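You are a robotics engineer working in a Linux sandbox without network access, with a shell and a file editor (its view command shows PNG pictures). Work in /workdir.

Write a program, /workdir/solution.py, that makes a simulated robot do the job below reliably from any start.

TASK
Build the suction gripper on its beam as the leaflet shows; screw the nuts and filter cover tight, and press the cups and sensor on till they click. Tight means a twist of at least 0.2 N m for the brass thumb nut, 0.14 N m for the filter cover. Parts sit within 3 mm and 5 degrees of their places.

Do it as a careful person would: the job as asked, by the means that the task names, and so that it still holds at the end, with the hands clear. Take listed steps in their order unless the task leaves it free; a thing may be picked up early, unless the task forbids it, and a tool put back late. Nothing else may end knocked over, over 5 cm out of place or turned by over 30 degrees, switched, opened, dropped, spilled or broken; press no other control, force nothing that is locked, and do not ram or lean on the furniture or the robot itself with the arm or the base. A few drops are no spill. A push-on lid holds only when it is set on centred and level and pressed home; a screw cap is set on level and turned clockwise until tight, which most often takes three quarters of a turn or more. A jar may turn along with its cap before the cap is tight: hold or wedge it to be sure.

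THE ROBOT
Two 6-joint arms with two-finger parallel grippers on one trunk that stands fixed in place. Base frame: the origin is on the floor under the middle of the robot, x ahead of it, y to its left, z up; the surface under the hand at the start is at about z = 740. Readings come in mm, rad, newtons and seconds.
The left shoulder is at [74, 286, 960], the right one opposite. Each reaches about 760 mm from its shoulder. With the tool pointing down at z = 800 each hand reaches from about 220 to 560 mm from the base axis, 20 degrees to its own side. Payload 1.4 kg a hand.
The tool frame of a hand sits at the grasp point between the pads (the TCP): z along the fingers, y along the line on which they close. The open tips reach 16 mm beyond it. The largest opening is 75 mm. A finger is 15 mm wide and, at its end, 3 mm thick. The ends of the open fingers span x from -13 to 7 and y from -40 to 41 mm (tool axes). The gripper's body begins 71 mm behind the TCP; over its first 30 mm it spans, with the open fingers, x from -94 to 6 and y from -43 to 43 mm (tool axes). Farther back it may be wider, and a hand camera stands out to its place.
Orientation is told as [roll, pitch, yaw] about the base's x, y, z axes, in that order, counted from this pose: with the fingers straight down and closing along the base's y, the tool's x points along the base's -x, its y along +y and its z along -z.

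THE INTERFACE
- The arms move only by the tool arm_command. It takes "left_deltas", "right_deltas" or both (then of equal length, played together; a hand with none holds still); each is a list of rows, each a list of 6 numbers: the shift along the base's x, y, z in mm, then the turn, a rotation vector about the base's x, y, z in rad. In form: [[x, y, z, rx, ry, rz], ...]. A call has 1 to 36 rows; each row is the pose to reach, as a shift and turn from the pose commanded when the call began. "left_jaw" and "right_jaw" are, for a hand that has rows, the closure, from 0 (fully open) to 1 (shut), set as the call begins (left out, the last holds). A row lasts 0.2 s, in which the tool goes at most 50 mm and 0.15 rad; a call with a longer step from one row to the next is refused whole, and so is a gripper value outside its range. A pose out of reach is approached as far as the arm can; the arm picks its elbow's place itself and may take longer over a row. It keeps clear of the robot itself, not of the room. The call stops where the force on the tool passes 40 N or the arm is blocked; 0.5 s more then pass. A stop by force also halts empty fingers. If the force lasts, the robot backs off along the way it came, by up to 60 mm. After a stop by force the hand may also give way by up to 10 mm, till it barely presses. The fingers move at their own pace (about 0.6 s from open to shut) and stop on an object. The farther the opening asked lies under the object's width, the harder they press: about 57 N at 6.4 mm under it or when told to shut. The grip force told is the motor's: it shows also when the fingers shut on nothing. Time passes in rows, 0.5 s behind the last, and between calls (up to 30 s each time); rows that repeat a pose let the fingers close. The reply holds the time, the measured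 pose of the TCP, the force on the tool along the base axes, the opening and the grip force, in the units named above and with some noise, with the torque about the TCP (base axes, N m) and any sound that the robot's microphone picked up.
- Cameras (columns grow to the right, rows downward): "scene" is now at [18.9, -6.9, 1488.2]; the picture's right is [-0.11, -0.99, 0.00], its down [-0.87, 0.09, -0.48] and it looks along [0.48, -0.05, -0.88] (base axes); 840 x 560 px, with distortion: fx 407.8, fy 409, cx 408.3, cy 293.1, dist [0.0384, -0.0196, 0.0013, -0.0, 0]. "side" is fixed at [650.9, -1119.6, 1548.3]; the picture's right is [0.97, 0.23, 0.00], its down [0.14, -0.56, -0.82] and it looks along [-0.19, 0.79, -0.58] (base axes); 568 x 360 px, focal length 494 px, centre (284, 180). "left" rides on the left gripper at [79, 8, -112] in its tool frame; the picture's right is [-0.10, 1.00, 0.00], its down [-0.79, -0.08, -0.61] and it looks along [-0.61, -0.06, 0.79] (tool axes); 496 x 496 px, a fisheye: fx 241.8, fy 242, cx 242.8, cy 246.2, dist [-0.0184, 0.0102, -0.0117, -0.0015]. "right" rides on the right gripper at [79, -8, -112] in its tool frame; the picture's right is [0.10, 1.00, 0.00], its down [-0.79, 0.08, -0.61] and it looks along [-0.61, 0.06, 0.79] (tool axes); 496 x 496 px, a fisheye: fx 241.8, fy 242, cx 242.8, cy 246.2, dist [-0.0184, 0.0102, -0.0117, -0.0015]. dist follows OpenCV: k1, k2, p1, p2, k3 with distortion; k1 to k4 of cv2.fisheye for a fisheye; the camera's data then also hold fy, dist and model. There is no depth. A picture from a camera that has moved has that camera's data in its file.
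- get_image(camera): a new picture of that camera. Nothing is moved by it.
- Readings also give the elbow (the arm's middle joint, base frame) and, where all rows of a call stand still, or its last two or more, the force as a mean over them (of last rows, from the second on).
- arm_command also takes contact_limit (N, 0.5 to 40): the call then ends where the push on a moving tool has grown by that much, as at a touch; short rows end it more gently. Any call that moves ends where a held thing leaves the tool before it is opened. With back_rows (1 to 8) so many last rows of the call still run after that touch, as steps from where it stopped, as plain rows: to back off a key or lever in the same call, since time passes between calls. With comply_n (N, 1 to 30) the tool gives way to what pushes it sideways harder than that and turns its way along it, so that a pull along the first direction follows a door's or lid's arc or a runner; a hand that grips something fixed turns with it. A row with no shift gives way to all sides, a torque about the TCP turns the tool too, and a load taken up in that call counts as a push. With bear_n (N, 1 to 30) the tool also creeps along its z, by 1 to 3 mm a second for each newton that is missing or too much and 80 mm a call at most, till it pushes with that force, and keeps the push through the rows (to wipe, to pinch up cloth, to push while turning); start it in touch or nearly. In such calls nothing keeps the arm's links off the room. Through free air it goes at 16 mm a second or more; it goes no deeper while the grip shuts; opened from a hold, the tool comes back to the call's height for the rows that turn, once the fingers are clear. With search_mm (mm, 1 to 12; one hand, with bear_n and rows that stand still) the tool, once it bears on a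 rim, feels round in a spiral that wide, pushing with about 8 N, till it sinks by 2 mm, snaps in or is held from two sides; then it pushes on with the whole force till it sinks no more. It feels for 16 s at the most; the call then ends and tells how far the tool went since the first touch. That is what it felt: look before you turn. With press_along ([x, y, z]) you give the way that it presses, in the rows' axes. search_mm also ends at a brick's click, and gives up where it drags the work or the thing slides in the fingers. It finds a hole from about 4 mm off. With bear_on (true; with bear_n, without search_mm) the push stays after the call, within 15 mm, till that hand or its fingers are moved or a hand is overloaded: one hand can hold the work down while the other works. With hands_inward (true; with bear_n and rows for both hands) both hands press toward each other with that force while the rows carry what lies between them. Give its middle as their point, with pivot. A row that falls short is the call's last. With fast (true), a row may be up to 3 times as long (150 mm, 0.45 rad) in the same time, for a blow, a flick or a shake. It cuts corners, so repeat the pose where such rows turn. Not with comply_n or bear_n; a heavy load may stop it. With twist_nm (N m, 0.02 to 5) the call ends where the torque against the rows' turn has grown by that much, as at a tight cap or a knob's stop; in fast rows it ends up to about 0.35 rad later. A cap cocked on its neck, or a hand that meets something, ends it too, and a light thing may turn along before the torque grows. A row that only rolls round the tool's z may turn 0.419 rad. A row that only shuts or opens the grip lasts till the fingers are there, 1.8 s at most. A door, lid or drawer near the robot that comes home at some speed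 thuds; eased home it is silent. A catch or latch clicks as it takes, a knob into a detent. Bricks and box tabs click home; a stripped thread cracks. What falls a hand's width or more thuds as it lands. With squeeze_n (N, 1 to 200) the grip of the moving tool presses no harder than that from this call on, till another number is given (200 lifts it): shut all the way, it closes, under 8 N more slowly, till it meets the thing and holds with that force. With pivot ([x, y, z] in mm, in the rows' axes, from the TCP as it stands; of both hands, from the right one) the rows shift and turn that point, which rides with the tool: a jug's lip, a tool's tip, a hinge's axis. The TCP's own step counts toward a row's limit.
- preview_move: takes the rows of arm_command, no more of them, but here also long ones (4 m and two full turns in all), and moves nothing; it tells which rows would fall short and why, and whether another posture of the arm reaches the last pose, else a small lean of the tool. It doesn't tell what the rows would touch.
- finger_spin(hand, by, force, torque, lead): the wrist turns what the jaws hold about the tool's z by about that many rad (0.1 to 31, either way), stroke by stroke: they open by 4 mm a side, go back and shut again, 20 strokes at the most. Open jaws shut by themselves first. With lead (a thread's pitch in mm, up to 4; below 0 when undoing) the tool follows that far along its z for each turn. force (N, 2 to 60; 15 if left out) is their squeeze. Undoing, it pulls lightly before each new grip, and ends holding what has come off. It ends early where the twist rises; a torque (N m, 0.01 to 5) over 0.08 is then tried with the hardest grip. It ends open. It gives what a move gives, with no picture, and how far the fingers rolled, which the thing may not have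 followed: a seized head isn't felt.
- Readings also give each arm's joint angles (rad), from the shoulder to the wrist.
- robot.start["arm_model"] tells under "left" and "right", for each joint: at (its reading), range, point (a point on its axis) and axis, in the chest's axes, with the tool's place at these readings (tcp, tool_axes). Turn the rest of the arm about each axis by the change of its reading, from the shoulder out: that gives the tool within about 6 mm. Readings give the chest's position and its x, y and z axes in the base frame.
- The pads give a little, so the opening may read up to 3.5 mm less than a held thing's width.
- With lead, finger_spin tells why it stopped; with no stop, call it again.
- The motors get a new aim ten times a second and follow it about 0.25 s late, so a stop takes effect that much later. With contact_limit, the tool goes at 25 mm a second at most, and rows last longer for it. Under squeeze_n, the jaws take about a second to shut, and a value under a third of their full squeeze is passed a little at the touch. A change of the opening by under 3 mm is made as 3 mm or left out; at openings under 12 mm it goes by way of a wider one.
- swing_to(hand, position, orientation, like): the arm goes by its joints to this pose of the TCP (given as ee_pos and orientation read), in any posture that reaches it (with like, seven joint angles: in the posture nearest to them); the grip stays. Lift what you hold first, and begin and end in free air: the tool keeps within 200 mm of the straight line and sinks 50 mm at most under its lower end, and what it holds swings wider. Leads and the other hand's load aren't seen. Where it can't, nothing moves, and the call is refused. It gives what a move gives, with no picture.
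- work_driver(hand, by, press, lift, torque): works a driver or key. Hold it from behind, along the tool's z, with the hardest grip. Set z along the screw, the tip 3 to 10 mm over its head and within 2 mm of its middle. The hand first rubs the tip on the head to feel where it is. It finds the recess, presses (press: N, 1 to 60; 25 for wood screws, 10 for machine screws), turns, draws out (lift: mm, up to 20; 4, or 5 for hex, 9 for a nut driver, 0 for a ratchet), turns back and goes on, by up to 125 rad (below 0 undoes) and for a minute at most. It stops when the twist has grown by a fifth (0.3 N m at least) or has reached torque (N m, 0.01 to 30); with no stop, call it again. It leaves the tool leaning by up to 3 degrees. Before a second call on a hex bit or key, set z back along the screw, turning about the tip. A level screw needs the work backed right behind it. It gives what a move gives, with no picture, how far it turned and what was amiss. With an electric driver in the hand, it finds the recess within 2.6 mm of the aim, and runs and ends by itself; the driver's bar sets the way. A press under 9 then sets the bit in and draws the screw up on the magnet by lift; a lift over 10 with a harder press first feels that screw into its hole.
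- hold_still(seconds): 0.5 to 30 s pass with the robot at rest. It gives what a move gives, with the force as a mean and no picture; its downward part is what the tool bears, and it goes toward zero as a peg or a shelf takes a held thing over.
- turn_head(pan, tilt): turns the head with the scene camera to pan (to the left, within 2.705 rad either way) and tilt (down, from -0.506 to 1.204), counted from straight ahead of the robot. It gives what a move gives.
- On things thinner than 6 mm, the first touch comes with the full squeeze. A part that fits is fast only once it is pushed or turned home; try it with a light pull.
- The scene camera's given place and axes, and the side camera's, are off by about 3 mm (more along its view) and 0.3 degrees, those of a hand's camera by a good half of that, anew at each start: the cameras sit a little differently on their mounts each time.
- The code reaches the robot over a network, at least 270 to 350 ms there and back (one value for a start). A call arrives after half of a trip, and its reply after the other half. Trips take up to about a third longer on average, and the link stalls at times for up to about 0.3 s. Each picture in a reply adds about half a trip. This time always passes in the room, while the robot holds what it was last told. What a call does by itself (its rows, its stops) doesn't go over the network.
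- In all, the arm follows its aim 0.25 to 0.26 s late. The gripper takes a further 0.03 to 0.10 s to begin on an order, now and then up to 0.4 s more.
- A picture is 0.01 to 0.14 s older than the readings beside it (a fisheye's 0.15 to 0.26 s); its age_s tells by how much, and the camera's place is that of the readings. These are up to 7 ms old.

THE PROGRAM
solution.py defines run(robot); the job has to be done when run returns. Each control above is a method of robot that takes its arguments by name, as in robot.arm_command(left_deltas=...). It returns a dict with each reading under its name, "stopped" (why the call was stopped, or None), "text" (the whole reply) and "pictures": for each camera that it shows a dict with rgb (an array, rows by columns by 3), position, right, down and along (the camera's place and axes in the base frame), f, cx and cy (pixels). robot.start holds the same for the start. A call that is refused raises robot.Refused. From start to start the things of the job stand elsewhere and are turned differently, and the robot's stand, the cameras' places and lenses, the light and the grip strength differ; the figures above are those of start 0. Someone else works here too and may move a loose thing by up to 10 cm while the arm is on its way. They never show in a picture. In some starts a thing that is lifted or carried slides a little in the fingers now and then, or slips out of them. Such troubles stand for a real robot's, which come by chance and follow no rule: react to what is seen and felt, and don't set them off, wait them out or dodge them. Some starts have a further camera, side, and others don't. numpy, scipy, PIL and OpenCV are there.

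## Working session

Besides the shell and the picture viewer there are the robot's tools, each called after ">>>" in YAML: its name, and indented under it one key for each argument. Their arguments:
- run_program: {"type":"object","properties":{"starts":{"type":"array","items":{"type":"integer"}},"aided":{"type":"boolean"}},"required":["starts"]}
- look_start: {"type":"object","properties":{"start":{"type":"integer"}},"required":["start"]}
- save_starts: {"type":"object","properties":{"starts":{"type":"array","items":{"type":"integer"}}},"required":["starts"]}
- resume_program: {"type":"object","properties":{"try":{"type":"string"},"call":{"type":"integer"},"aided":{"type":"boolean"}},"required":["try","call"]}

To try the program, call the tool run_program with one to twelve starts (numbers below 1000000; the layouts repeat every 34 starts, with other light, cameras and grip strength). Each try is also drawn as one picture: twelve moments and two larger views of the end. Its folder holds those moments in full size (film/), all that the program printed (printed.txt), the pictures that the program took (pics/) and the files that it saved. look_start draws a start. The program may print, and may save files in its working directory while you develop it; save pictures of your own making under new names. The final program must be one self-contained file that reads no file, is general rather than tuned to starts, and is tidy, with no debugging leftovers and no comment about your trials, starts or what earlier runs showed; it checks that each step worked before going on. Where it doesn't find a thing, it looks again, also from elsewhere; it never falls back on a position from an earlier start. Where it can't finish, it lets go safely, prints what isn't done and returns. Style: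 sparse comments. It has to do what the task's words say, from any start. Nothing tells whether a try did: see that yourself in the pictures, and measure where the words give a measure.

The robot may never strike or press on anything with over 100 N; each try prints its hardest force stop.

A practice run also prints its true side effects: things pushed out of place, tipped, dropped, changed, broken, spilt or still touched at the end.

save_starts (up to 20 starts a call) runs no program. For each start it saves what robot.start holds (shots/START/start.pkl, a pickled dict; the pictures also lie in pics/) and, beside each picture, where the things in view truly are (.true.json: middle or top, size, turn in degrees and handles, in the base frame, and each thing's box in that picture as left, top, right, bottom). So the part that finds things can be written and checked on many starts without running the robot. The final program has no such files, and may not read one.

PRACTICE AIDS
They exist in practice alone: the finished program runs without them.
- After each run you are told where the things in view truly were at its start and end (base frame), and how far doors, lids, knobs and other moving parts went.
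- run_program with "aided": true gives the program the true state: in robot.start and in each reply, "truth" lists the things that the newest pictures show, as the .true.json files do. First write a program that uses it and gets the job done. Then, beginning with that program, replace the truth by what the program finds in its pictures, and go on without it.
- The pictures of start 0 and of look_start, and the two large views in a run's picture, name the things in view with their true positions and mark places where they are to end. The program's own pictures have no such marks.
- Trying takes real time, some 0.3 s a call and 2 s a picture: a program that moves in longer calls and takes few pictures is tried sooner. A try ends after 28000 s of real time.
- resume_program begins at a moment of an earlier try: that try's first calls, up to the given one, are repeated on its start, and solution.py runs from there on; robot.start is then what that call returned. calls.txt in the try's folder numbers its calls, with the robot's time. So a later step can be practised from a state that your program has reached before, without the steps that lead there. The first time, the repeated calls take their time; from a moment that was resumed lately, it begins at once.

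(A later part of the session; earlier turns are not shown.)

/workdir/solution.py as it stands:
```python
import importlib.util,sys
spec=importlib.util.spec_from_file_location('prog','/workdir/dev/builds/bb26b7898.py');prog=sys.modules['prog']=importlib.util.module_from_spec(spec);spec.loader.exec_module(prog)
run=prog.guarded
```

```bash
cd /workdir && cat src/20_models.py src/30_arm.py
```

```text
# ---------------------------------------------------------------- the things

BEAM_TOP = 44.0
STUDS = (-138.0, -46.0, 46.0, 138.0)
STUD_TOP = 68.5
FILTER_Y, FILTER_SEAT, FILTER_PIN = -198.2, 54.8, 69.2
SENSOR_Y, SENSOR_PIN = 198.0, 53.5
BAR_FOOT, BAR_TOP = 9.4, 21.4
NIPPLE_Y, NIPPLE_FOOT, NIPPLE_TOP = 56.3, 39.0, 47.0


def lathe(paint, profile, xy=(0, 0)):
    return [Cone(paint, xy, z0, z1, r0, r1) for (z0, r0), (z1, r1) in zip(profile, profile[1:]) if z1 > z0]


def spot(paint, z, r, xy=(0, 0)):
    return Cone(paint, xy, z - 0.05, z + 0.05, r)


def beam_shape():
    solids = [Box("alu", (-15, 15), (-220, 220), (14.4, BEAM_TOP)), Box("jig", (-26, 26), (-236.2, 236.2), (0, 5.5))]
    for s in (-1, 1):
        solids.append(Box("jig", (-19.9, 19.9), (s * 220.5, s * 232.2), (5.5, 24)))
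        solids += [Box("jig", (u * 15.5, u * 25.1), (s * 80.2, s * 104.5), (5.5, 28)) for u in (-1, 1)]
        solids.append(Cone("steel", (0, SENSOR_Y + 10 * s), BEAM_TOP, SENSOR_PIN, 2.5))
    solids += [Cone("steel", (0, y), BEAM_TOP, STUD_TOP, 3) for y in STUDS]
    solids += lathe("black", [(BEAM_TOP, 14.3), (48.5, 14.3), (48.5, 11.1), (FILTER_SEAT, 11.1)], (0, FILTER_Y))
    return Shape(solids + [Cone("brass", (0, FILTER_Y), FILTER_SEAT, FILTER_PIN, 3.25)])


def cross_arm_shape():
    solids = [Box("blue", (-11, 11), (-70, 70), (BAR_FOOT, BAR_TOP)), spot("black", BAR_TOP, 2.95)]
    for s in (-1, 1):
        xy = (0, s * NIPPLE_Y)
        solids += [Box("blue", (-10.9, 10.9), (s * 16, s * 21), (0, BAR_FOOT)), Cone("brass", xy, BAR_TOP, 24.8, 6.35),
                   Cone("steel", xy, 24.8, NIPPLE_FOOT, 5.3), Cone("brass", xy, NIPPLE_FOOT, NIPPLE_TOP, 2.85)]
    return Shape(solids)


BEAM = beam_shape()
SHAPES = {
    "cross arm": cross_arm_shape(),
    "nut": Shape(lathe("brass", [(0, 6.5), (5.9, 6.5), (5.9, 12.75), (14.1, 12.75)]) + [spot("black", 14.1, 2.95)]),
    "cup": Shape(lathe("red", [(0, 7.2), (8.2, 7.2), (12.65, 10.8), (16.4, 7.45), (23, 11.4)])),
    "filter": Shape(lathe("white", [(0, 8.0), (22, 8.0)]) + [spot("jig", z, 4.4) for z in (0, 22)]),
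    "cover": Shape(lathe("cover", [(0, 15.75), (12.75, 15.75), (12.75, 14.8), (33.4, 14.8), (35.45, 12.85)])),
    "sensor": Shape([Box("yellow", (-9, 9), (-16.9, 16.9), (0, 29.8))]
                    + [spot("lens", 30.0, 4.6, (0, y)) for y in (-7.3, 7.3)]
                    + [spot("bore", 0.0, 2.6, (0, y)) for y in (-10, 10)]),
}


# ---------------------------------------------------------------- an arm

FLEX = np.array([0, 1.2, -2.0, 10.0, 0, 0]) * 1e-3          # rad per N m, between reading and link
BACKLASH = np.array([3.3, 1.7, 0.3, 1.4, 3.3, 2.5]) * 1e-3
STIFFNESS = np.array([80.0, 80.0, 80.0, 10.0, 10.0, 10.0])  # N m per rad
# What is learnt of an arm: joint offsets, their local drift, its base's shift against the beam, its camera's turn.
ERROR_SPREAD = np.r_[rad([1.7, 1.0, 1.0, 2.8, 1.6, 3.6]), np.array([1.5, 2, 2, 3, 2.5, 2.5]) * 1e-3, 6, 6, 1.5, [0.003] * 3]
LEAD_SPREAD = np.array([3.0, 4.0, 5.0, 8.0, 7.0, 6.0]) * 1e-3
PULSE_GAIN = np.array([0.6, 0.7, 0.6, 0.45, 0.45, 0.5])
PULSE_NOISE = np.array([1.5, 3.0, 4.0, 2.0, 1.5, 2.0]) * 1e-3

# Outline of the open right gripper as its camera sees it: segments in tool axes.
GRIPPER_OUTLINE = np.array([
    [11.4, 56.2, -57.3, 10.1, 42.6, -20.8], [9.7, 41.3, -15.8, 7.9, 38.7, 8.7], [-4.4, 36.5, 13.6, -43.9, 36.3, -43.2],
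    [4.7, 37.4, 14.7, -1.1, 37.5, 15.3], [-21.2, 51.8, -69.5, 15.2, 52.4, -69.0], [9.7, -44.0, -20.6, 12.0, -55.9, -55.2],
    [7.6, -39.5, 8.6, 9.3, -42.7, -15.9], [-35.1, -36.9, -32.9, -1.3, -35.8, 9.4], [11.9, -56.1, -58.0, 12.9, -55.4, -73.3],
    [2.2, 18.7, -72.2, 1.2, -0.8, -71.8], [9.3, -6.3, -66.0, 9.3, -24.2, -66.0], [-4.6, -2.0, -67.4, -4.6, -1.7, -60.4],
]).reshape(-1, 2, 3)

# A finger from its inner face outward: (z, x from, x to, thickness).
FINGER = np.array([(16, -3, 7, 2), (8, -8, 8, 3), (-20, -28, 10, 6.5), (-48, -47, 11.5, 15), (-58, -75, 12, 19),
                   (-72, -94, 13, 19)], float)


def corners(x, y, z):
    return np.array(list(itertools.product(x, y, z)), float)


def gripper_hulls(opening):
    """Convex pieces of the gripper, in tool axes."""
    hulls = [corners((13, -94), (-46, 46), (-65, -100)), corners((-10, -75), (-32, 32), (-100, -200))]
    for s in (-1, 1):
        rings = [corners((x0, x1), s * (opening / 2 + np.array([0, thick])), [z]) for z, x0, x1, thick in FINGER]
        hulls += [np.vstack(pair) for pair in zip(rings, rings[1:])]
    return hulls


def nominal_mount(side):
    along = unit([-0.6117, 0.0594 * side, 0.7888])
    right = np.array([0.0976 * side, 0.9952, 0])
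    right = unit(right - along * (along @ right))
    return pose(np.c_[right, np.cross(along, right), along], [78.5, -7.8 * side, -112.3])


def blend(A, B, t):
    """Pose between A and B; a tool that closes level keeps doing so."""
    turn = wrap(yaw_of(B) - yaw_of(A))
    rest = logm((rz(turn) @ A[:3, :3]).T @ B[:3, :3])
    return pose(rz(turn * t) @ A[:3, :3] @ expm(rest * t), A[:3, 3] * (1 - t) + B[:3, 3] * t)


class Arm:
    """Moves one arm by its true pose, working against the friction of each joint."""

    def __init__(self, robot, name):
        self.robot, self.name = robot, name
        self.errors, self.doubt = np.zeros(18), np.diag(ERROR_SPREAD**2)
        self.play, self.seat = np.zeros(6), nominal_mount(SIDE[name])
        self.lead_trim, self.pulse_trim = np.zeros((2, 6)), np.zeros((2, 6))
        self.travel = np.zeros(6)
        self.q = self.joints(robot.start)
        self.take(robot.start)
        self.lead_doubt = np.diag(np.r_[np.zeros(6), LEAD_SPREAD, LEAD_SPREAD]**2)
        self.reset_aim(0.5)

    def reset_aim(self, spread, strain=0.0):
        """Takes the measured pose for the commanded one, with so many mm of doubt."""
        self.aim = forward(self.name, self.q + strain)
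        self.lead_doubt[:6], self.lead_doubt[:, :6] = 0, 0
        self.lead_doubt[:6, :6] = np.diag(spread * np.repeat([1, 0.004], 3))**2

    def joints(self, reply):
        return np.delete(reply[self.name + "_joint angles"], 2)

    def take(self, reply):
        q = self.joints(reply)
        self.play = np.clip(self.play + (q - self.q) / BACKLASH, -1, 1)
        self.travel += abs(q - self.q)
        self.q, self.reply = q, reply
        self.opening = reply[self.name + "_opening"]
        self.force = np.array(reply.get(self.name + "_mean force", reply[self.name + "_contact_force"]))
        self.load = jacobian(self.name, q).T @ np.r_[1e-3 * self.force, reply[self.name + "_torque"]]

    @property
    def offset(self):
        return self.errors[:6] + self.errors[6:12]

    @property
    def base(self):
        return self.errors[12:15]

    @property
    def mount(self):
        return self.seat @ pose(expm(self.errors[15:]))

    @property
    def link_angles(self):
        return self.q + self.offset + FLEX * gravity(self.name, self.q) - BACKLASH * self.play

    @property
    def tool(self):
        return shifted(forward(self.name, self.link_angles), self.base)

    def jacobian(self, point):
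        return jacobian(self.name, self.link_angles, point - self.base)

    def reading_for(self, T):
        q = inverse(self.name, shifted(T, -self.base))
        return q - self.offset - FLEX * gravity(self.name, q)

    def slack(self, T):
        """How far the nearest joint is from its limit at this pose."""
        q = inverse(self.name, shifted(T, -self.base))
        straight = q[2] - Q_MIN[2]
        q = q - self.offset
        return min((q - Q_MIN).min(), (Q_MAX - q).min(), straight)

    def friction(self, q):
        """Half width of each joint's dead band, and the command offset at its middle."""
        load = gravity(self.name, q)
        band = np.array([6.5, 10, 5, 22, 18, 14]) + np.array([0, 2.3, 2.7, 8, 8, 8]) * abs(load)
        return band * 1e-3, -np.array([0, 0.5, 0.8, 4, 4, 4]) * load * 1e-3

    def send(self, commands, opening=None, **options):
        """Plays joint commands, one a row."""
        poses = []
        for q in commands:
            T, before = forward(self.name, np.clip(q, Q_MIN + 0.005, Q_MAX - 0.005)), poses[-1] if poses else self.aim
            step = gap(before, T)
            n = int(max(norm(step[:3]) / 49, norm(step[3:]) / 0.145) / (3 if options.get("fast") else 1)) + 1
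            poses += [twist(step * (k + 1) / n, before[:3, 3]) @ before for k in range(n)]
        if opening is not None:
            options[self.name + "_jaw"] = float(np.clip(1 - opening / 75, 0, 1))
        for i in range(0, len(poses), 36):
            rows = [gap(self.aim, T).tolist() for T in poses[i:i + 36]]
            reply = self.robot.arm_command(**{self.name + "_deltas": rows}, **options)
            self.take(reply)
            if reply["stopped"]:
                self.reset_aim(4.0)
                break
            if any("out of reach" in key for key in reply):
                self.reset_aim(6.0, -self.load / STIFFNESS)
                raise Trouble(f"the {self.name} arm fell short")
            self.aim = poses[i:i + 36][-1]
        return reply

    def rest_command(self):
        return self.q + self.friction(self.q)[1]

    def commands_for(self, poses):
        """Commands that lead each joint by its friction, the readings they should give and the ways they end in."""
        commands, way, last = [], np.zeros(6), self.q - BACKLASH * self.play
        for T in poses:
            q = self.reading_for(T)
            way = np.clip(way + (q - last) / 0.002, -1, 1)
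            band, sag = self.friction(q)
            lead = band + np.where(way > 0, *self.lead_trim)
            commands.append(q + sag + way * (lead + BACKLASH))
            last = q
        return commands, last + way * BACKLASH, way

    def route(self, targets, speed):
        """Poses a row apart through the targets, easing in and out."""
        poses = [self.tool] + list(targets)
        steps = [gap(a, b) for a, b in zip(poses, poses[1:])]
        knots = np.cumsum([0] + [max(norm(s[:3]), 330 * norm(s[3:]), 1e-3) for s in steps])
        n = int(knots[-1] / (0.2 * speed) * 1.3) + 2
        t = np.arange(1, n + 1) / n
        places = np.interp((t - 0.3 * np.sin(2 * np.pi * t) / (2 * np.pi)) * knots[-1], knots, np.arange(len(knots)))
        spans = np.minimum(places.astype(int), len(steps) - 1)
        return [blend(poses[k], poses[k + 1], u - k) for k, u in zip(spans, places)]

    def glide(self, *targets, speed=200, opening=None, free=True):
        before = self.q
        commands, goal, way = self.commands_for(self.route(targets, speed))
        reply = self.send(commands + commands[-1:] * 2 + [goal + self.friction(goal)[1]], opening)
        if reply["stopped"]:
            raise Trouble(f"the {self.name} arm was stopped: {reply['stopped']}")
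        if free:
            self.learn(goal, way * (abs(goal - before) > 0.02) * (abs(way) > 0.9))

    def learn(self, goal, way):
        """Kalman update of the commanded pose and the leads from where the moved joints came to rest."""
        R, moved = self.aim[:3, :3], way != 0
        turn = np.eye(6)
        turn[3:, 3:] = R
        H = np.c_[np.linalg.solve(jacobian(self.name, self.q), turn), np.diag(way > 0) * -1, np.diag(way < 0)][moved]
        P = self.lead_doubt + np.diag(np.r_[np.zeros(6), LEAD_SPREAD, LEAD_SPREAD] * 0.15)**2
        S = H @ P @ H.T + np.diag(LEAD_SPREAD[moved] * 0.5)**2
        limit = 3 * np.sqrt(np.diag(S))
        K = P @ H.T @ np.linalg.inv(S)
        x, self.lead_doubt = K @ np.clip((self.q - goal)[moved], -limit, limit), P - K @ H @ P
        self.aim = pose(R @ expm(x[3:6]), self.aim[:3, 3] + x[:3])
        self.lead_trim = self.lead_trim + x[6:].reshape(2, 6)

    def nudge(self, step):
        """Moves joints by a few mrad with one short pulse of the command."""
        way, before = np.sign(step), self.q
        step = step + BACKLASH * (way - self.play) * abs(way)
        band, sag = self.friction(before)
        kick = way * (1.55 * band + np.where(way > 0, *self.pulse_trim)) + step / PULSE_GAIN
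        rest = before + sag
        self.send([rest, rest + kick, rest], fast=True)
        learn = 0.6 * np.clip((step - self.q + before) * way, -0.006, 0.006) / PULSE_GAIN
        self.pulse_trim = np.clip(self.pulse_trim + learn * np.array([way > 0, way < 0]), -0.02, 0.03)

    def settle(self, target, tolerance=(1.0, 1.0, 1.0, 0.02), point=(0, 0, 0), tries=6):
        """Brings a point of the tool within the tolerance (x, y, z, turn) of where the target pose has it."""
        weight = 1 / np.r_[tolerance[:3], [tolerance[3]] * 3]
        here = pose(None, point)
        for attempt in range(tries + 1):
            error = gap(self.tool @ here, target @ here) * weight
            if abs(error).max() < 1 or attempt == tries:
                return abs(error).max()
            J = self.jacobian(apply(self.tool, point)) * weight[:, None]
            plans = []
            for use in map(np.array, itertools.product((0, 1), repeat=6)):
                step = np.linalg.solve((J * use).T @ (J * use) + np.eye(6) * 0.03**-2, (J * use).T @ error)
                noise = (PULSE_NOISE + 0.15 * abs(step)) * use
                plans.append((norm(error - J @ step)**2 + 0.4 * norm(J * noise)**2, step * use))
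            cost, step = min(plans, key=lambda plan: plan[0])
            if cost > norm(error)**2 - 0.3:
                return abs(error).max()
            if abs(step).max() > 0.025:
                self.glide(target, speed=60)
            else:
                self.nudge(step)

    def effort(self, point, force, torque=(0, 0, 0)):
        """Command offset that makes the soft joints push at a point, N and N m."""
        return self.jacobian(point).T @ np.r_[1e-3 * np.asarray(force), torque] / STIFFNESS

    def grip(self, opening, rows=3, **options):
        self.send([self.rest_command()] * rows, opening, **options)

    def picture(self):
        keep = np.ones(18)
        keep[6:12] = np.exp(-self.travel.sum() / 1.5 - 0.15 * np.minimum(self.travel / 0.005, 1))
        self.errors, self.travel = self.errors * keep, np.zeros(6)
        self.doubt = self.doubt * np.outer(keep, keep) + np.diag(ERROR_SPREAD**2 * (1 - keep**2))
        view = View(self.robot.get_image(camera=self.name)["pictures"][self.name], self.tool @ self.mount)
        for hull in gripper_hulls(self.opening):
            view.hide(apply(self.tool, hull))
        return view

    def sensitivity(self, view):
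        """How the arm's errors move things in its picture, and the spread of that twist about the camera."""
        G = np.zeros((6, 18))
        G[:, :6] = G[:, 6:12] = -self.jacobian(view.eye)
        G[:3, 12:15], G[3:, 15:] = -np.eye(3), -view.C[:3, :3]
        return G, G @ self.doubt @ G.T + np.diag([0.3] * 3 + [0.0007] * 3)**2

    def correct(self, view, G, S, fit):
        self.errors = self.errors + self.doubt @ G.T @ np.linalg.solve(S, fit.x)
        view.C = self.tool @ self.mount

    def calibrate(self, view, marks, others):
        """Kalman update of the arm's errors from the marks in its picture. Returns the fit's score."""
        G, S = self.sensitivity(view)
        if np.sqrt(np.diag(S)[3:].max()) > 0.012:
            best, random = Fit(np.zeros(6), view.eye), np.random.default_rng(0)
            for k in range(50):
                start = random.multivariate_normal(np.zeros(6), S) * (k > 0)
                fit = view.fit(marks, others, S, (16, 12, 8, 6, 4, 3, 2, 2), view.eye, start)
                best = fit if fit.score * fit.count > best.score * best.count else best
                if best.score > (0.75 if k < 8 else 0.62):
                    break
            if best.score < 0.5 or best.count < 150:
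                return 0.0
            self.correct(view, G, S, best)
            G, S = self.sensitivity(view)
        fit = view.fit(marks, others, S, (6, 4, 3, 2, 2), view.eye)
        if fit.score < 0.45 or fit.count < 80:
            return 0.0
        self.correct(view, G, S, fit)
        W, PG = np.linalg.inv(S), self.doubt @ G.T
        self.doubt = self.doubt - PG @ (W - W @ np.linalg.solve(fit.info + W, W)) @ PG.T
        self.doubt = (self.doubt + self.doubt.T) / 2
        return fit.score

    def seat_camera(self, view):
        """Finds how the camera sits on its mount from the outline of the open fingers."""
        side, t = SIDE[self.name], np.linspace(0, 1, 10)[:, None]
        ends = GRIPPER_OUTLINE * [1, side, 1]
        P = (ends[:, :1] * (1 - t) + ends[:, 1:] * t).reshape(-1, 3)
        G = np.repeat(unit(ends[:, 1] - ends[:, 0]), 10, 0) * side
        sigma, x = np.array([2.0] * 3 + [0.003] * 3), np.zeros(6)

        def seat(x):
            return nominal_mount(side) @ pose(expm(x[3:]), x[:3])

        for reach in (10, 7, 4, 3, 2, 2):
            uv, n = view.lens.across(inv(seat(x)), P, G)
            offset, quality = match(view.image, uv, n, np.full((len(P), 3), 1 / 240), reach)
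            J = np.stack([((view.lens.project(apply(inv(seat(x + e)), P)) - uv) * n).sum(1) / e.sum()
                          for e in np.diag(sigma * 1e-3)], 1)
            dx = np.zeros(6)
            for _ in range(4):
                w = quality / (1 + ((offset - J @ dx) / max(0.3 * reach, 0.5))**2)**2
                dx = np.linalg.solve((J.T * w) @ J + np.diag(sigma**-2), (J.T * w) @ offset - x / sigma**2)
            x = x + dx
        return np.mean((quality > 0) & (abs(offset - J @ dx) < 0.7)), seat(x)


def find_beam(view):
    """Searches a picture from a fixed camera for the beam. Returns the score and the body."""
    P, G, gauges, weight = view.outline(*(lambda b: (b, [b]))(Body(BEAM, pose(None, (540, 0, TABLE)))))
    keep = np.random.default_rng(0).random(len(P)) < weight * 500 / max(weight.sum(), 1)
    P, G, gauges = P[keep] - (540, 0, TABLE), G[keep], gauges[keep]
    if len(P) < 50:
        return 0.0, None
    image, ys, guesses = cv2.GaussianBlur(view.image, (0, 0), 1.0), np.arange(-120, 121, 6), []
    for yaw, x in itertools.product(rad([-4, -2, 0, 2, 4]), range(380, 720, 3)):
        n = view.lens.across(inv(view.C) @ pose(rz(yaw), (x, 0, TABLE)), P, G)[1]
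        uv = view.project(P @ rz(yaw).T + np.c_[0 * ys + x, ys, 0 * ys + TABLE][:, None])
        merit = np.clip(((sample(image, uv + 2 * n) - sample(image, uv - 2 * n)) * gauges).sum(2), -0.3, 0.7).mean(1)
        guesses.append((merit.max(), x, ys[merit.argmax()], yaw))
    found = []
    for _, x, y, yaw in sorted(guesses)[-4:]:
        beam = Body(BEAM, pose(rz(yaw), (x, y, TABLE)))
        fit = view.fit([beam], [], [10, 10, 3, 0.004, 0.004, 0.02], (4, 3, 2, 2, 2))
        T = fit.D @ beam.T
        found.append((fit.score, Body(BEAM, pose(rz(yaw_of(T)), (T[0, 3], T[1, 3], TABLE)))))
    return max(found, key=lambda f: f[0])
```

```bash
cd /workdir && cat exp/common.py build.py dev/hook.py exp/e20.py
```

```text
NAMES={'blue cross arm':'cross arm','white filter element':'filter','brass thumb nut':'nut','red suction cup':'cup'}
GRIP=np.array([1.,0,8])
class J: pass
def setup(robot,hands=('right','left')):
    j=J();j.robot=robot;j.arms={h:Arm(robot,h) for h in SIDE}
    sc,j.beam=find_beam(View(robot.start['pictures']['scene']))
    for a in j.arms.values(): s,a.seat=a.seat_camera(View(robot.start['pictures'][a.name]))
    j.parts=[]
    for t in robot.start['truth']:
        b=Body(SHAPES[NAMES[t['name']]],pose(rz(rad(t['yaw'])),[*t['centre'][:2],t['foot_top_z'][0]]));b.kind=NAMES[t['name']];j.parts.append(b)
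    j.arms['left'].glide(tool_pose((270,330,980),0,0.1));bx,by=j.beam.p[:2]
    for h in hands:
        a=j.arms[h];g=-SIDE[h]
        for p,hd,ln in(((bx-120,g*200,960),0,10),((bx-40,by+g*170,880),-g*.9,25),((bx-30,by+g*170,880),g*.6,25),((bx,by+g*60,880),-g*.5,38)):
            a.glide(tool_pose(p,hd,rad(ln)));look(j,a,'cal')
        park(a)
    return j
def park(a): a.glide(raised(a.tool,max(0,900-a.tool[2,3])),tool_pose((270,-SIDE[a.name]*330,980),0,0.1))
def look(j,a,tag,held=None):
    if held: held[0].T=a.tool@held[1]
    v=a.picture();C=v.C;s=a.calibrate(v,[j.beam],j.parts);note(tag,a.name,s,deg(gap(C@inv(a.mount),v.C@inv(a.mount))))
    if held: held[0].T=a.tool@held[1]
    return v
def rest(j,b): return [j.beam]+[p for p in j.parts if p is not b]
def refit(j,v,b,spread,reaches=(8,5,3,2,2),tag='fit'):
    f=v.fit([b],rest(j,b),spread,reaches);b.T=f.D@b.T
    sd=np.sqrt(np.diag(np.linalg.inv(f.info+np.diag(np.array(spread,float)**-2))))
    note('  ',tag,b.kind,f.score,int(f.count),deg(f.x),'sd',deg(sd),'at',b.p);snap(tag,v,[b,j.beam],j.parts);return f
def nearest(j,kind,xy): return min((p for p in j.parts if p.kind==kind),key=lambda p:norm(p.p[:2]-xy))
def az(a,p): return np.arctan2(*(p-shoulder(a.name))[1::-1])
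def travel(a,T,z=885,**kw):
    a.glide(*[raised(X,max(0,z-X[2,3])) for X in(a.tool,T)],T,**kw)
def pick(j,a,b,h,lean,width,heading=None,**kw):
    def G():
        hd=heading if heading is not None else az(a,b.p) if b.kind!='cross arm' else az(a,b.p)+wrap(yaw_of(b.T)+np.pi/2-az(a,b.p),np.pi)
        return tool_pose(b.p+UP*h,hd,lean)@pose(None,-GRIP)
    travel(a,raised(G(),45),opening=width+16);v=look(j,a,'over')
    refit(j,v,b,[8,8,1.5,.005,.005,.1 if b.kind in('cross arm','sensor') else 1e-4],(12,8,5,3,2,2),'over')
    a.glide(raised(G(),12),speed=80);v=look(j,a,'near');refit(j,v,b,[2,2,1.5,.005,.005,.03 if b.kind in('cross arm','sensor') else 1e-4],tag='near')
    a.glide(G(),speed=50);a.settle(G());note('at grasp',deg(gap(G(),a.tool)))
    a.grip(0,rows=6,**kw);note('closed',a.opening,a.reply[a.name+'_grip_force'],deg(gap(G(),a.tool)))
    hold=inv(a.tool)@b.T;hold[1,3]=0
    a.glide(raised(a.tool,40),speed=80);v=look(j,a,'lifted',(b,hold));refit(j,v,b,[2,2,2,.03,.03,.02 if b.kind in('cross arm','sensor') else 1e-4],tag='held')
    note('opening',a.opening)
    return inv(a.tool)@b.T
def aim(j,a,b,hold,seat,lift,parent=None,n=3):
    """seat() gives the part's final pose"""
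    rnd=b.kind not in('cross arm','sensor')
    def goal(dz):
        S=seat()
        if rnd: T=pose(rz(az(a,S[:3,3])-yaw_of(inv(hold))),S[:3,3])@inv(hold)
        else: T=min((S@pose(rz(k))@inv(hold) for k in(0,np.pi)),key=lambda T:abs(yaw_of(T)))
        return raised(T,dz)
    travel(a,goal(lift+12))
    for k in range(n):
        v=look(j,a,'aim',(b,hold))
        if parent: refit(j,v,parent,[.7,.7,.3,.003,.003,.02],(4,3,2,2),'parent')
        refit(j,v,b,[1,1,1,.02,.02,1e-4 if rnd else .01],(4,3,2,2),'held');hold=inv(a.tool)@b.T
        note('off',b.p-seat()[:3,3])
        if k==0: a.glide(goal(lift+3),speed=40)
        a.settle(goal(lift+3),(.4,.4,1.5,.015),hold[:3,3])
    return hold,goal
def state(a,b,hold,seat,tag):
    note(tag,deg(gap(seat(),a.tool@hold))[:5],'F',a.force,a.reply[a.name+'_torque'],'open',a.opening)
def push(a,T,point,force,rows=4,**kw):
    cmds,goal,way=a.commands_for(a.route([T],30));e=a.effort(point,[0,0,-force])
    return a.send([c+e*(k+1)/len(cmds) for k,c in enumerate(cmds)]+[cmds[-1]+e]*rows,**kw)
def save(j):
    pickle.dump((j,TAP[0].n),open(f'ck{TAP[0].n}.pkl','wb'));note('checkpoint')
def load(robot,path):
    j,n=pickle.load(open('/workdir/runs/'+path,'rb'));j.robot=robot;robot.n=n
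    for a in j.arms.values():
        a.robot=robot
        if int(path[:3])<=24: a.errors[14]+=1.5
        if not hasattr(a,'lead_doubt'): a.lead_doubt=np.diag(np.r_[[.5]*3,[.002]*3,LEAD_SPREAD*.5,LEAD_SPREAD*.5]**2)
    for p in j.parts: p.shape=SHAPES[p.kind]
    j.beam.shape=BEAM
    for p in j.parts:
        if p.p[2]>770 and int(path[:3])<=24: p.T=raised(p.T,1.5)
    return j
def reading_dir(a,point,d):
    dq=np.linalg.solve(a.jacobian(point),np.r_[d,0,0,0])
    return unit((jacobian(a.name,a.q)@dq)[:3])
def text(r): note('TEXT',' | '.join(l for l in r['text'].split('\n') if not l.startswith(('chest','head','truth')) )[:1500])
def search(a,b,force=10,mm=4):
    return a.send([a.rest_command()]*3,bear_n=force,search_mm=mm,press_along=reading_dir(a,b.p,-UP).tolist())
def arc(a,T,centre,angle,down=0,speed=1.0,**kw):
    n=int(abs(angle)/(0.2*speed*0.65))+2;t=np.arange(1,n+1)/n;t=t-0.3*np.sin(2*np.pi*t)/(2*np.pi)
    poses=[turned(T,angle*u,centre) for u in t]
    cmds,goal,way=a.commands_for(poses)
    e=[jacobian(a.name,c+a.offset,centre-a.base).T@np.r_[0,0,-down*1e-3,0,0,0]/STIFFNESS for c in cmds]
    cmds=[c+x for c,x in zip(cmds,e)]
    return a.send(cmds+cmds[-1:]*2,**kw),poses[-1]

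def dip(a,point,depth,force,rows=4):
    band,sag=a.friction(a.q);J=a.jacobian(point);c=a.q+sag
    c1=c.copy();c1[1]+=band[1]+a.lead_trim[0,1]
    c2=c1+a.effort(point,[0,0,-force])*[0,1,0,0,0,0];c2[1]+=depth/-J[2,1]
    return a.send([c1+(c2-c1)*k/rows for k in range(1,rows+1)]+[c2]*2)
def wiggle(a,point,depth,force,amp,turns=3,per=8,start=.4):
    band,sag=a.friction(a.q);J=a.jacobian(point);c=a.q+sag
    c1=c.copy();c1[1]+=band[1]+a.lead_trim[0,1]
    c2=c1.copy();c2[1]+=depth/-J[2,1]
    c3=c+a.effort(point,[0,0,-force])
    rows=[c1+(c2-c1)*k/3 for k in(1,2,3)]+[c2+(c3-c2)*k/3 for k in(1,2,3)]
    n=turns*per
    for k in range(n):
        r=amp*(start+(1-start)*k/n);t=2*np.pi*k/per
        rows.append(c3+a.effort(point,[r*np.cos(t),r*np.sin(t),0]))
    return a.send(rows+[c3]*3,fast=True)
def twirl(a,T,point,depth,force,angles,step=.1):
    """j2 dip, then turn about the vertical through the point while pressing"""
    band,sag=a.friction(a.q);J=a.jacobian(point);c=a.q+sag
    c1=c.copy();c1[1]+=band[1]+a.lead_trim[0,1]
    c2=c1.copy();c2[1]+=depth/-J[2,1]
    rows=[c1+(c2-c1)*k/3 for k in(1,2,3,3)]
    A=np.r_[0,angles];path=np.concatenate([np.linspace(u,v,int(abs(v-u)/step)+2)[1:] for u,v in zip(A,A[1:])])
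    cmds,goal,way=a.commands_for([turned(T,x,point) for x in path])
    cmds=[c+jacobian(a.name,c+a.offset,point-a.base).T@np.r_[0,0,-force*1e-3,0,0,0]/STIFFNESS for c in cmds]
    return a.send(rows+cmds+cmds[-1:],fast=True)
def stroke(a,T,centre,angle,opening,wait,down=0,step=.13,**kw):
    n=int(abs(angle)/step)+2;t=np.arange(1,n+1)/n;t=t-0.2*np.sin(2*np.pi*t)/(2*np.pi)
    cmds,goal,way=a.commands_for([turned(T,angle*u,centre) for u in t])
    cmds=[c+jacobian(a.name,c+a.offset,centre-a.base).T@np.r_[0,0,-down*1e-3,0,0,0]/STIFFNESS for c in cmds]
    return a.send([a.rest_command()]*wait+cmds+cmds[-1:]+[goal+a.friction(goal)[1]],opening,fast=True,**kw)

def probe(j,a,b,hold,T0,seat,top,offs=((0,0),(-2,0),(2,0),(-4,0),(4,0),(-1,1.7),(-1,-1.7)),F=3,angles=(.3,0,.35,.15),drop=3):
    R=rz(yaw_of(T0))
    def st(tag): note(tag,((a.tool@hold)[:3,3]-seat()[:3,3])@R,'tilt',np.degrees((a.tool@hold)[:2,2]),'F',a.force@R,a.opening)
    for k,off in enumerate(offs):
        T=shifted(T0,R@[off[0]+.4,off[1],top+1.7])
        if k: a.glide(raised(T,1),speed=60)
        a.settle(T,(.3,.3,.8,.02),hold[:3,3],tries=5);st('hover')
        twirl(a,shifted(T0,R@[off[0],off[1],top]),(a.tool@hold)[:3,3],2,F,list(angles));st(' twirl')
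        if (a.tool@hold)[2,3]-seat()[2,3]<top-drop: return st
        a.glide(raised(a.tool,5),speed=30,free=False)
    raise Trouble('not in')
def press(a,p,forces,st,**kw):
    c=a.rest_command()
    for F in forces:
        r=a.send([c+a.effort(p,[0,0,-F])]*4,**kw);st(f'press {F}')
        if r['stopped']: break

def cov_ray(v,p,along,across,turn):
    d=unit(p-v.eye);S=np.zeros((6,6));S[:3,:3]=across**2*np.eye(3)+(along**2-across**2)*np.outer(d,d);S[3:,3:]=np.diag(turn)**2;return S
def refit2(j,v,b,S,reaches=(5,3,2,2),tag='fit'):
    f=v.fit([b],rest(j,b),S,reaches);b.T=f.D@b.T
    note('  ',tag,b.kind,f.score,int(f.count),deg(f.x),'at',b.p);snap(tag,v,[b,j.beam],j.parts);return f
def pick2(j,a,b,h,lean,width,heading=None,**kw):
    def G():
        hd=heading if heading is not None else az(a,b.p) if b.kind!='cross arm' else az(a,b.p)+wrap(yaw_of(b.T)+np.pi/2-az(a,b.p),np.pi)
        return tool_pose(b.p+UP*h,hd,lean)@pose(None,-GRIP)
    yaw=b.kind in('cross arm','sensor')
    travel(a,raised(G(),45),opening=width+16);v=look(j,a,'over')
    refit(j,v,b,[8,8,.01,1e-4,1e-4,.1 if yaw else 1e-4],(12,8,5,3,2,2),'over')
    a.glide(raised(G(),12),speed=80);v=look(j,a,'near');refit(j,v,b,[2,2,.01,1e-4,1e-4,.03 if yaw else 1e-4],tag='near')
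    f=v.fit([b],rest(j,b),[3,3,3,1e-4,1e-4,1e-4],(3,2,2));note('   free z',f.x[:3])
    a.glide(G(),speed=50);a.settle(G());note('at grasp',deg(gap(G(),a.tool)))
    a.grip(0,rows=kw.pop('rows',6),**kw);note('closed',a.opening,a.reply[a.name+'_grip_force'],deg(gap(G(),a.tool)))
    if not yaw: b.T=pose(rz(yaw_of(a.tool)),b.p)
    if b.kind=='cup': b.squash=(a.opening+.8)/22.8
    hold=inv(a.tool)@b.T;hold[1,3]=0
    a.glide(raised(a.tool,40),speed=80);note('opening',a.opening)
    return hold
def aim2(j,a,b,hold,seat,lift,parent=None,n=2):
    rnd=b.kind not in('cross arm','sensor')
    def goal(dz):
        S=seat()
        if rnd: T=pose(rz(az(a,S[:3,3])-yaw_of(inv(hold))),S[:3,3])@inv(hold)
        else: T=min((S@pose(rz(k))@inv(hold) for k in(0,np.pi)),key=lambda T:abs(yaw_of(T)))
        return raised(T,dz)
    travel(a,goal(lift+12));hold0=hold
    for k in range(n):
        v=look(j,a,'aim',(b,hold0))
        if parent: refit(j,v,parent,[.3,.3,.1,.003,.003,.03],(4,3,2,2),'parent')
        f=v.fit([b],rest(j,b),[3,3,3,.02,.02,.02],(4,3,2,2));note('   free',deg(f.x))
        refit2(j,v,b,cov_ray(v,b.p,.05,1.5,[.02,.02,1e-4 if rnd else .02]),(5,3,2,2),'held');hold=inv(a.tool)@b.T
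        note('off',b.p-seat()[:3,3])
        if k==0: a.glide(goal(lift+3),speed=40)
    return hold,goal
def true_of(robot,b):
    T=[t for t in robot.truth or [] if norm(np.array(t['centre'][:2])-b.p[:2])<15 and NAMES.get(t['name'])==b.kind]
    return [(t['centre'],t['tilt'],t['yaw'],t['foot_top_z']) for t in T]
"""build.py            -> dev/prog.py only
   build.py FILE       -> solution.py that loads src + hook + FILE (development only)
   build.py final      -> self-contained solution.py"""
import glob,sys,hashlib
src=''.join(open(f).read() for f in sorted(glob.glob('/workdir/src/*.py')))
mode=sys.argv[1] if len(sys.argv)>1 else None
full=src+open('/workdir/dev/hook.py').read()+(open(mode).read() if mode not in(None,'final') else '')
open('/workdir/dev/prog.py','w').write(full)
if mode=='final': open('/workdir/solution.py','w').write(src)
elif mode:
    f='/workdir/dev/builds/b%s.py'%hashlib.md5(full.encode()).hexdigest()[:8];open(f,'w').write(full)
    open('/workdir/solution.py','w').write(f'''import importlib.util,sys
spec=importlib.util.spec_from_file_location('prog',{f!r});prog=sys.modules['prog']=importlib.util.module_from_spec(spec);spec.loader.exec_module(prog)
run=prog.guarded
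''')

# ======== development hook
import pickle,sys,time
np.set_printoptions(precision=2,suppress=True,linewidth=200)
LOG=open('log.txt','a',buffering=1) if os.path.basename(os.getcwd())[:3].isdigit() else sys.stdout
class Tap:
    def __init__(s,robot,n=0):
        s.r=robot;s.start=robot.start;s.Refused=robot.Refused;s.n=n;s.t=0;s.truth=robot.start.get('truth');s.f=open('calls.pkl','wb')
        pickle.dump(('start',{},dict(robot.start)),s.f)
    def __getattr__(s,name):
        if name.startswith('__'): raise AttributeError(name)
        def call(**kw):
            r=getattr(s.r,name)(**kw);s.n+=1;s.t=r.get('t',s.t);s.truth=r.get('truth',s.truth)
            pickle.dump((name,kw,dict(r)),s.f);s.f.flush()
            extra=[f'{k}={v}' for k,v in r.items() if v is not None and not k.startswith(('left_','right_','chest','head')) and 'joints allow' not in k and k not in('t','text','pictures','truth','stops so far')]
            if extra and name!='get_image': note('   !',*extra)
            return r
        return call
    def __reduce__(s): return (int,())
TAP=[None]
def note(*a):
    t=TAP[0];print(f'{t.n:4d} {t.t:6.1f}' if t else '',*[np.round(x,2) if isinstance(x,(float,np.ndarray)) else x for x in a],file=LOG)
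def overlay(view,bodies,others=(),k=2):
    im=cv2.resize((255*np.clip(view.image[:,:,::-1]/255.,0,1)**.9).astype(np.uint8),None,fx=k,fy=k,interpolation=cv2.INTER_CUBIC)
    for b in bodies:
        P,G,g,w=view.outline(b,list(bodies)+list(others))
        if not len(P): continue
        uv,n=view.lens.across(inv(view.C),P,G);d,q=match(view.image,uv,n,g,2.5)
        for u,a,c in zip(uv,d,q): cv2.circle(im,tuple(np.round(k*(u+.5)-.5).astype(int)),1 if k>2 else 0,(0,255,0) if c>0 and abs(a)<.7 else (0,255,255) if c>0 else (0,0,255),-1)
    return im[::-1,::-1].copy() if view.lens.fisheye else im
def snap(tag,view,bodies=(),others=()):
    os.makedirs('v',exist_ok=True);im=view.image;view.image=np.clip(im,0,400).astype(np.float16)
    pickle.dump((view,[b.T for b in bodies],[(b.shape,b.squash) for b in bodies],[Body(b.shape,b.T,b.squash) for b in others]),open(f'v/{TAP[0].n:04d}_{tag.replace(" ","_")}.pkl','wb'));view.image=im
def deg(x): return np.r_[x[:3],np.degrees(x[3:])]
def guarded(robot):
    import traceback
    try: run(robot)
    except Exception as e:
        traceback.print_exc(file=LOG);print('EXC',repr(e)[:200])
exec(open('/workdir/exp/common.py').read())
def run(robot):
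    robot=TAP[0]=Tap(robot)
    j=J();j.robot=robot;j.arms={h:Arm(robot,h) for h in SIDE};j.parts=[]
    sc,j.beam=find_beam(View(robot.start['pictures']['scene']));note('beam',sc,j.beam.p)
    for a in j.arms.values(): s,a.seat=a.seat_camera(View(robot.start['pictures'][a.name]))
    j.arms['left'].glide(tool_pose((270,330,980),0,0.1));bx,by=j.beam.p[:2];n=0
    for h in('right','left'):
        a=j.arms[h];g=-SIDE[h]
        for p,hd,ln in(((bx-150,by+g*170,960),-g*.2,5),((bx-190,by+g*310,940),0,-8),((bx-190,by+g*80,940),-g*.3,-8),((bx-50,by+g*170,880),-g*.9,25),((bx-40,by+g*170,880),g*.6,25),((bx+10,by+g*310,920),0,12),((bx,by+g*90,900),-g*.4,15)):
            while a.slack(tool_pose(p,hd,rad(ln)))<.15 and ln<45: ln+=3
            a.glide(tool_pose(p,hd,rad(ln)));v=look(j,a,f'survey {ln}');snap(f's{n}',v,[j.beam],[]);n+=1
        park(a)
    v=View(robot.get_image(camera='scene')['pictures']['scene']);snap('scene',v,[j.beam],[]);save(j)
```

View /workdir/start0/pics/000_scene.png

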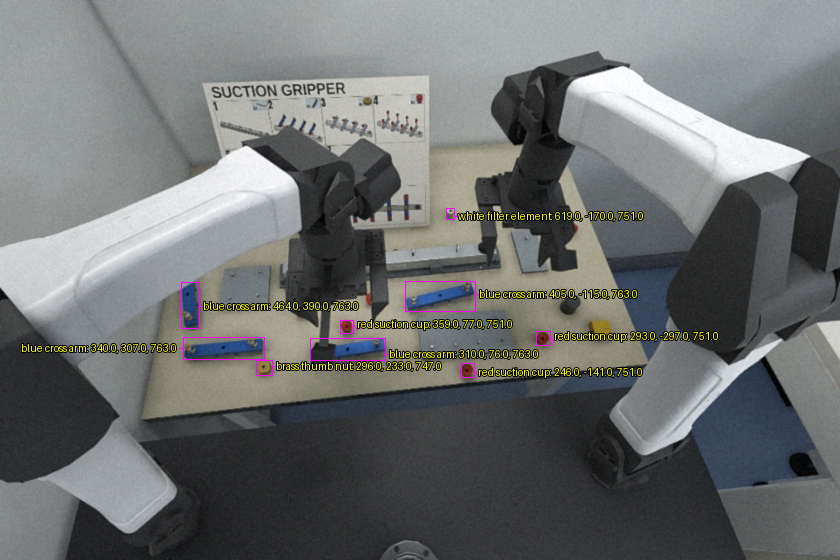

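```bash
cd /workdir && cat dev/top.py dev/sv.py dev/show.py dev/mock.py; ls shots | head -50; ls shots/0 shots/0/*; ls tmp | head -80
```

```text
import sys;sys.path.insert(0,'/workdir/dev')
from prog import *
from show import sheet
ims=[];k=float(sys.argv[2])
for n in eval(sys.argv[1]):
    s=pickle.load(open(f'/workdir/shots/{n}/start.pkl','rb'));v=View(s['pictures']['scene'])
    X,Y=np.meshgrid(np.arange(900,150,-k),np.arange(560,-600,-k),indexing='ij')
    P=np.stack([X,Y,0*X+741],-1);im=np.clip(sample(v.image,v.project(P)),0,255).astype(np.uint8)[:,:,::-1].copy()
    im[~v.shows(P)]=0
    for x in range(200,901,100): cv2.line(im,(0,int((900-x)/k)),(8,int((900-x)/k)),(0,255,255));cv2.putText(im,str(x),(9,int((900-x)/k)+3),0,.3,(0,255,255))
    for y in range(-500,501,100): cv2.putText(im,str(y),(int((560-y)/k)-8,im.shape[0]-4),0,.3,(0,255,255))
    cv2.putText(im,str(n),(40,22),0,.7,(0,0,255),2);ims.append(im)
cv2.imwrite('/workdir/tmp/a.png',sheet(ims,int(sys.argv[3])))
"""sv.py RUN "glob,glob" [k] [cols] [crop around first body, px] : overlays of saved views -> tmp/a.png"""
import sys,glob;sys.path.insert(0,'/workdir/dev')
from prog import *
from show import sheet
k=float(sys.argv[3]) if len(sys.argv)>3 else 2;cols=int(sys.argv[4]) if len(sys.argv)>4 else 3;crop=int(sys.argv[5]) if len(sys.argv)>5 else 0
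ims=[]
for f in sorted(sum((glob.glob(f'/workdir/runs/{sys.argv[1]}/v/{g}.pkl') for g in sys.argv[2].split(',')),[])):
    v,Ts,shapes,others=pickle.load(open(f,'rb'));v.image=v.image.astype(np.float32);B=[Body(s[0],T,s[1]) if isinstance(s,tuple) else Body(s,T) for s,T in zip(shapes,Ts)]
    im=overlay(v,B if len(sys.argv)<7 else [],[o for o in others if all(norm(o.p-b.p)>1e-6 for b in B)],k)
    if crop:
        u=v.project(apply(B[0].T,B[0].shape.centre));u=(v.lens.size-1-u if v.lens.fisheye else u)
        im=cv2.getRectSubPix(im,(int(2*crop*k),int(2*crop*k)),tuple(float(x) for x in k*u))
    cv2.putText(im,f.split('/')[-1][:-4],(5,18),0,.6,(0,255,255),2);ims.append(im)
cv2.imwrite('/workdir/tmp/a.png',sheet(ims,cols))
import sys,pickle,cv2,numpy as np
def sheet(ims,cols):
    h=max(i.shape[0] for i in ims);w=max(i.shape[1] for i in ims)
    ims=[cv2.copyMakeBorder(i,0,h-i.shape[0],0,w-i.shape[1],0) for i in ims]
    while len(ims)%cols: ims.append(ims[0]*0)
    return np.vstack([np.hstack(ims[i:i+cols]) for i in range(0,len(ims),cols)])
if __name__=='__main__':
    L=pickle.load(open(sys.argv[1]+'/log.pkl','rb'))
    idx=eval(sys.argv[2]); sc=float(sys.argv[3]); cols=int(sys.argv[4])
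    crop=eval(sys.argv[5]) if len(sys.argv)>5 else (0,0,9999,9999)
    ims=[]
    for i in idx:
        im=L[i]['pic']['rgb'][:,:,::-1]
        if L[i]['cam'] in('left','right'): im=im[::-1,::-1]
        im=im[crop[1]:crop[3],crop[0]:crop[2]]
        im=cv2.resize(im,None,fx=sc,fy=sc,interpolation=cv2.INTER_CUBIC)
        cv2.putText(im,f"{i} {L[i]['tag']}",(5,20),0,.6,(0,255,255),2); ims.append(im)
    cv2.imwrite('/workdir/tmp/a.png',sheet(ims,cols))
"""Offline stand-in: perfect tracking up to a dead band, drawn pictures, no contact."""
import sys,os,json,glob,pickle;sys.path.insert(0,'/workdir/dev')
import prog;from prog import *
NAMES={'blue cross arm':'cross arm','white filter element':'filter','brass thumb nut':'nut','red suction cup':'cup'}
def truth(s):
    T={}
    for f in glob.glob(f'/workdir/shots/{s}/pics/*.true.json'):
        for t in json.load(open(f))['things']: T[(t['name'],tuple(t['centre']))]=t
    return list(T.values())
class Mock:
    class Refused(Exception): pass
    def __init__(s,n):
        s.start=pickle.load(open(f'/workdir/shots/{n}/start.pkl','rb'));s.start['truth']=truth(n);s.t=0
        s.q={h:np.delete(s.start[h+'_joint angles'],2) for h in SIDE};s.aim={h:forward(h,s.q[h]) for h in SIDE};s.open={h:75 for h in SIDE}
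        s.bodies=[Body(BEAM,pose(None,[*pickle.load(open('/workdir/tmp/beams.pkl','rb'))[n][:2,3],740]))]+[Body(SHAPES[NAMES[t['name']]],pose(rz(rad(t['yaw'])),[*t['centre'][:2],t['foot_top_z'][0]])) for t in s.start['truth']]
        s.seat={h:Arm(s,h).seat_camera(View(s.start['pictures'][h]))[1] for h in SIDE}
    def reply(s):
        r=dict(t=s.t,stopped=None,text='')
        for h in SIDE: r.update({h+'_joint angles':np.insert(s.q[h],2,0).round(3).tolist(),h+'_opening':s.open[h],h+'_contact_force':[0,0,0],h+'_torque':[0,0,0],h+'_grip_force':0})
        return r
    def arm_command(s,**kw):
        for h in SIDE:
            if h+'_deltas' not in kw: continue
            last=s.aim[h];assert 1<=len(kw[h+'_deltas'])<=36
            for row in kw[h+'_deltas']:
                T=twist(np.array(row),s.aim[h][:3,3])@s.aim[h];g=gap(last,T);last=T;k=3 if kw.get('fast') else 1
                if norm(g[:3])>50*k or norm(g[3:])>.15*k: raise s.Refused('step')
                band,sag=Arm.friction(type('A',(),dict(name=h)),s.q[h]);c=inverse(h,T)-sag
                s.q[h]=s.q[h]+(np.clip(s.q[h],c-band*1.55,c+band*1.55)-s.q[h])*PULSE_GAIN if k==3 else np.clip(s.q[h],c-band,c+band);s.t+=.2
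            s.aim[h]=last
            if h+'_jaw' in kw: s.open[h]=max(75*(1-kw[h+'_jaw']),15)
        s.t+=.8;return s.reply()
    def hold_still(s,seconds): return s.reply()
    def get_image(s,camera):
        p=dict(s.start['pictures'][camera])
        if camera in SIDE:
            C=forward(camera,s.q[camera]+FLEX*gravity(camera,s.q[camera]))@s.seat[camera];L=Lens(p)
            g=np.stack(np.meshgrid(np.arange(496),np.arange(496)),-1).reshape(-1,2)
            if not hasattr(s,'D'): s.D=L.rays(g)
            p['rgb']=cv2.GaussianBlur(cast(s.bodies,C[:3,3],s.D@C[:3,:3].T)[1].reshape(496,496,3),(0,0),.7).astype(np.uint8)
        return dict(pictures={camera:p})
if __name__=='__main__':
    os.makedirs('/workdir/tmp/mock',exist_ok=True);os.chdir('/workdir/tmp/mock');run(Mock(int(sys.argv[1])))
0
1
10
11
12
13
14
15
16
17
18
19
2
20
21
22
23
24
25
26
27
28
29
3
30
31
32
33
34
35
4
5
6
7
8
9
shots/0/start.pkl

shots/0:
pics
start.pkl

shots/0/pics:
000_left.json
000_left.png
000_left.true.json
000_right.json
000_right.png
000_right.true.json
000_scene.json
000_scene.png
000_scene.true.json
000_side.json
000_side.png
000_side.true.json
a.png
b.png
ba0.pkl
beams.pkl
c1.py
cal1.pkl
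cal12.pkl
cal3.pkl
cal4.pkl
cam.py
f1.py
f2.py
far.py
fr.py
kin.py
km.py
km2.py
km3.py
lf.py
mock
o.py
o1
o2
refined.pkl
seg.pkl
st.py
surv.py
surv0.png
surv18.png
surv2.py
surv27.png
surv9.png
t1.py
t2.py
t3.py
tr.py
v1.py
views0.pkl
z.py
```

```bash
cd /workdir && python3 build.py exp/e20.py && python3 dev/sv.py 033_start2 "*_s0,*_s1,*_s2,*_s3,*_s4,*_s5,*_s6,*_s7,*_s8,*_s9,*_s10,*_s12" 1 4 0 raw && cp tmp/a.png tmp/b.png && python3 dev/top.py "[2,7,16,11,4,1]" 2 3
```

```text
(no output)
```

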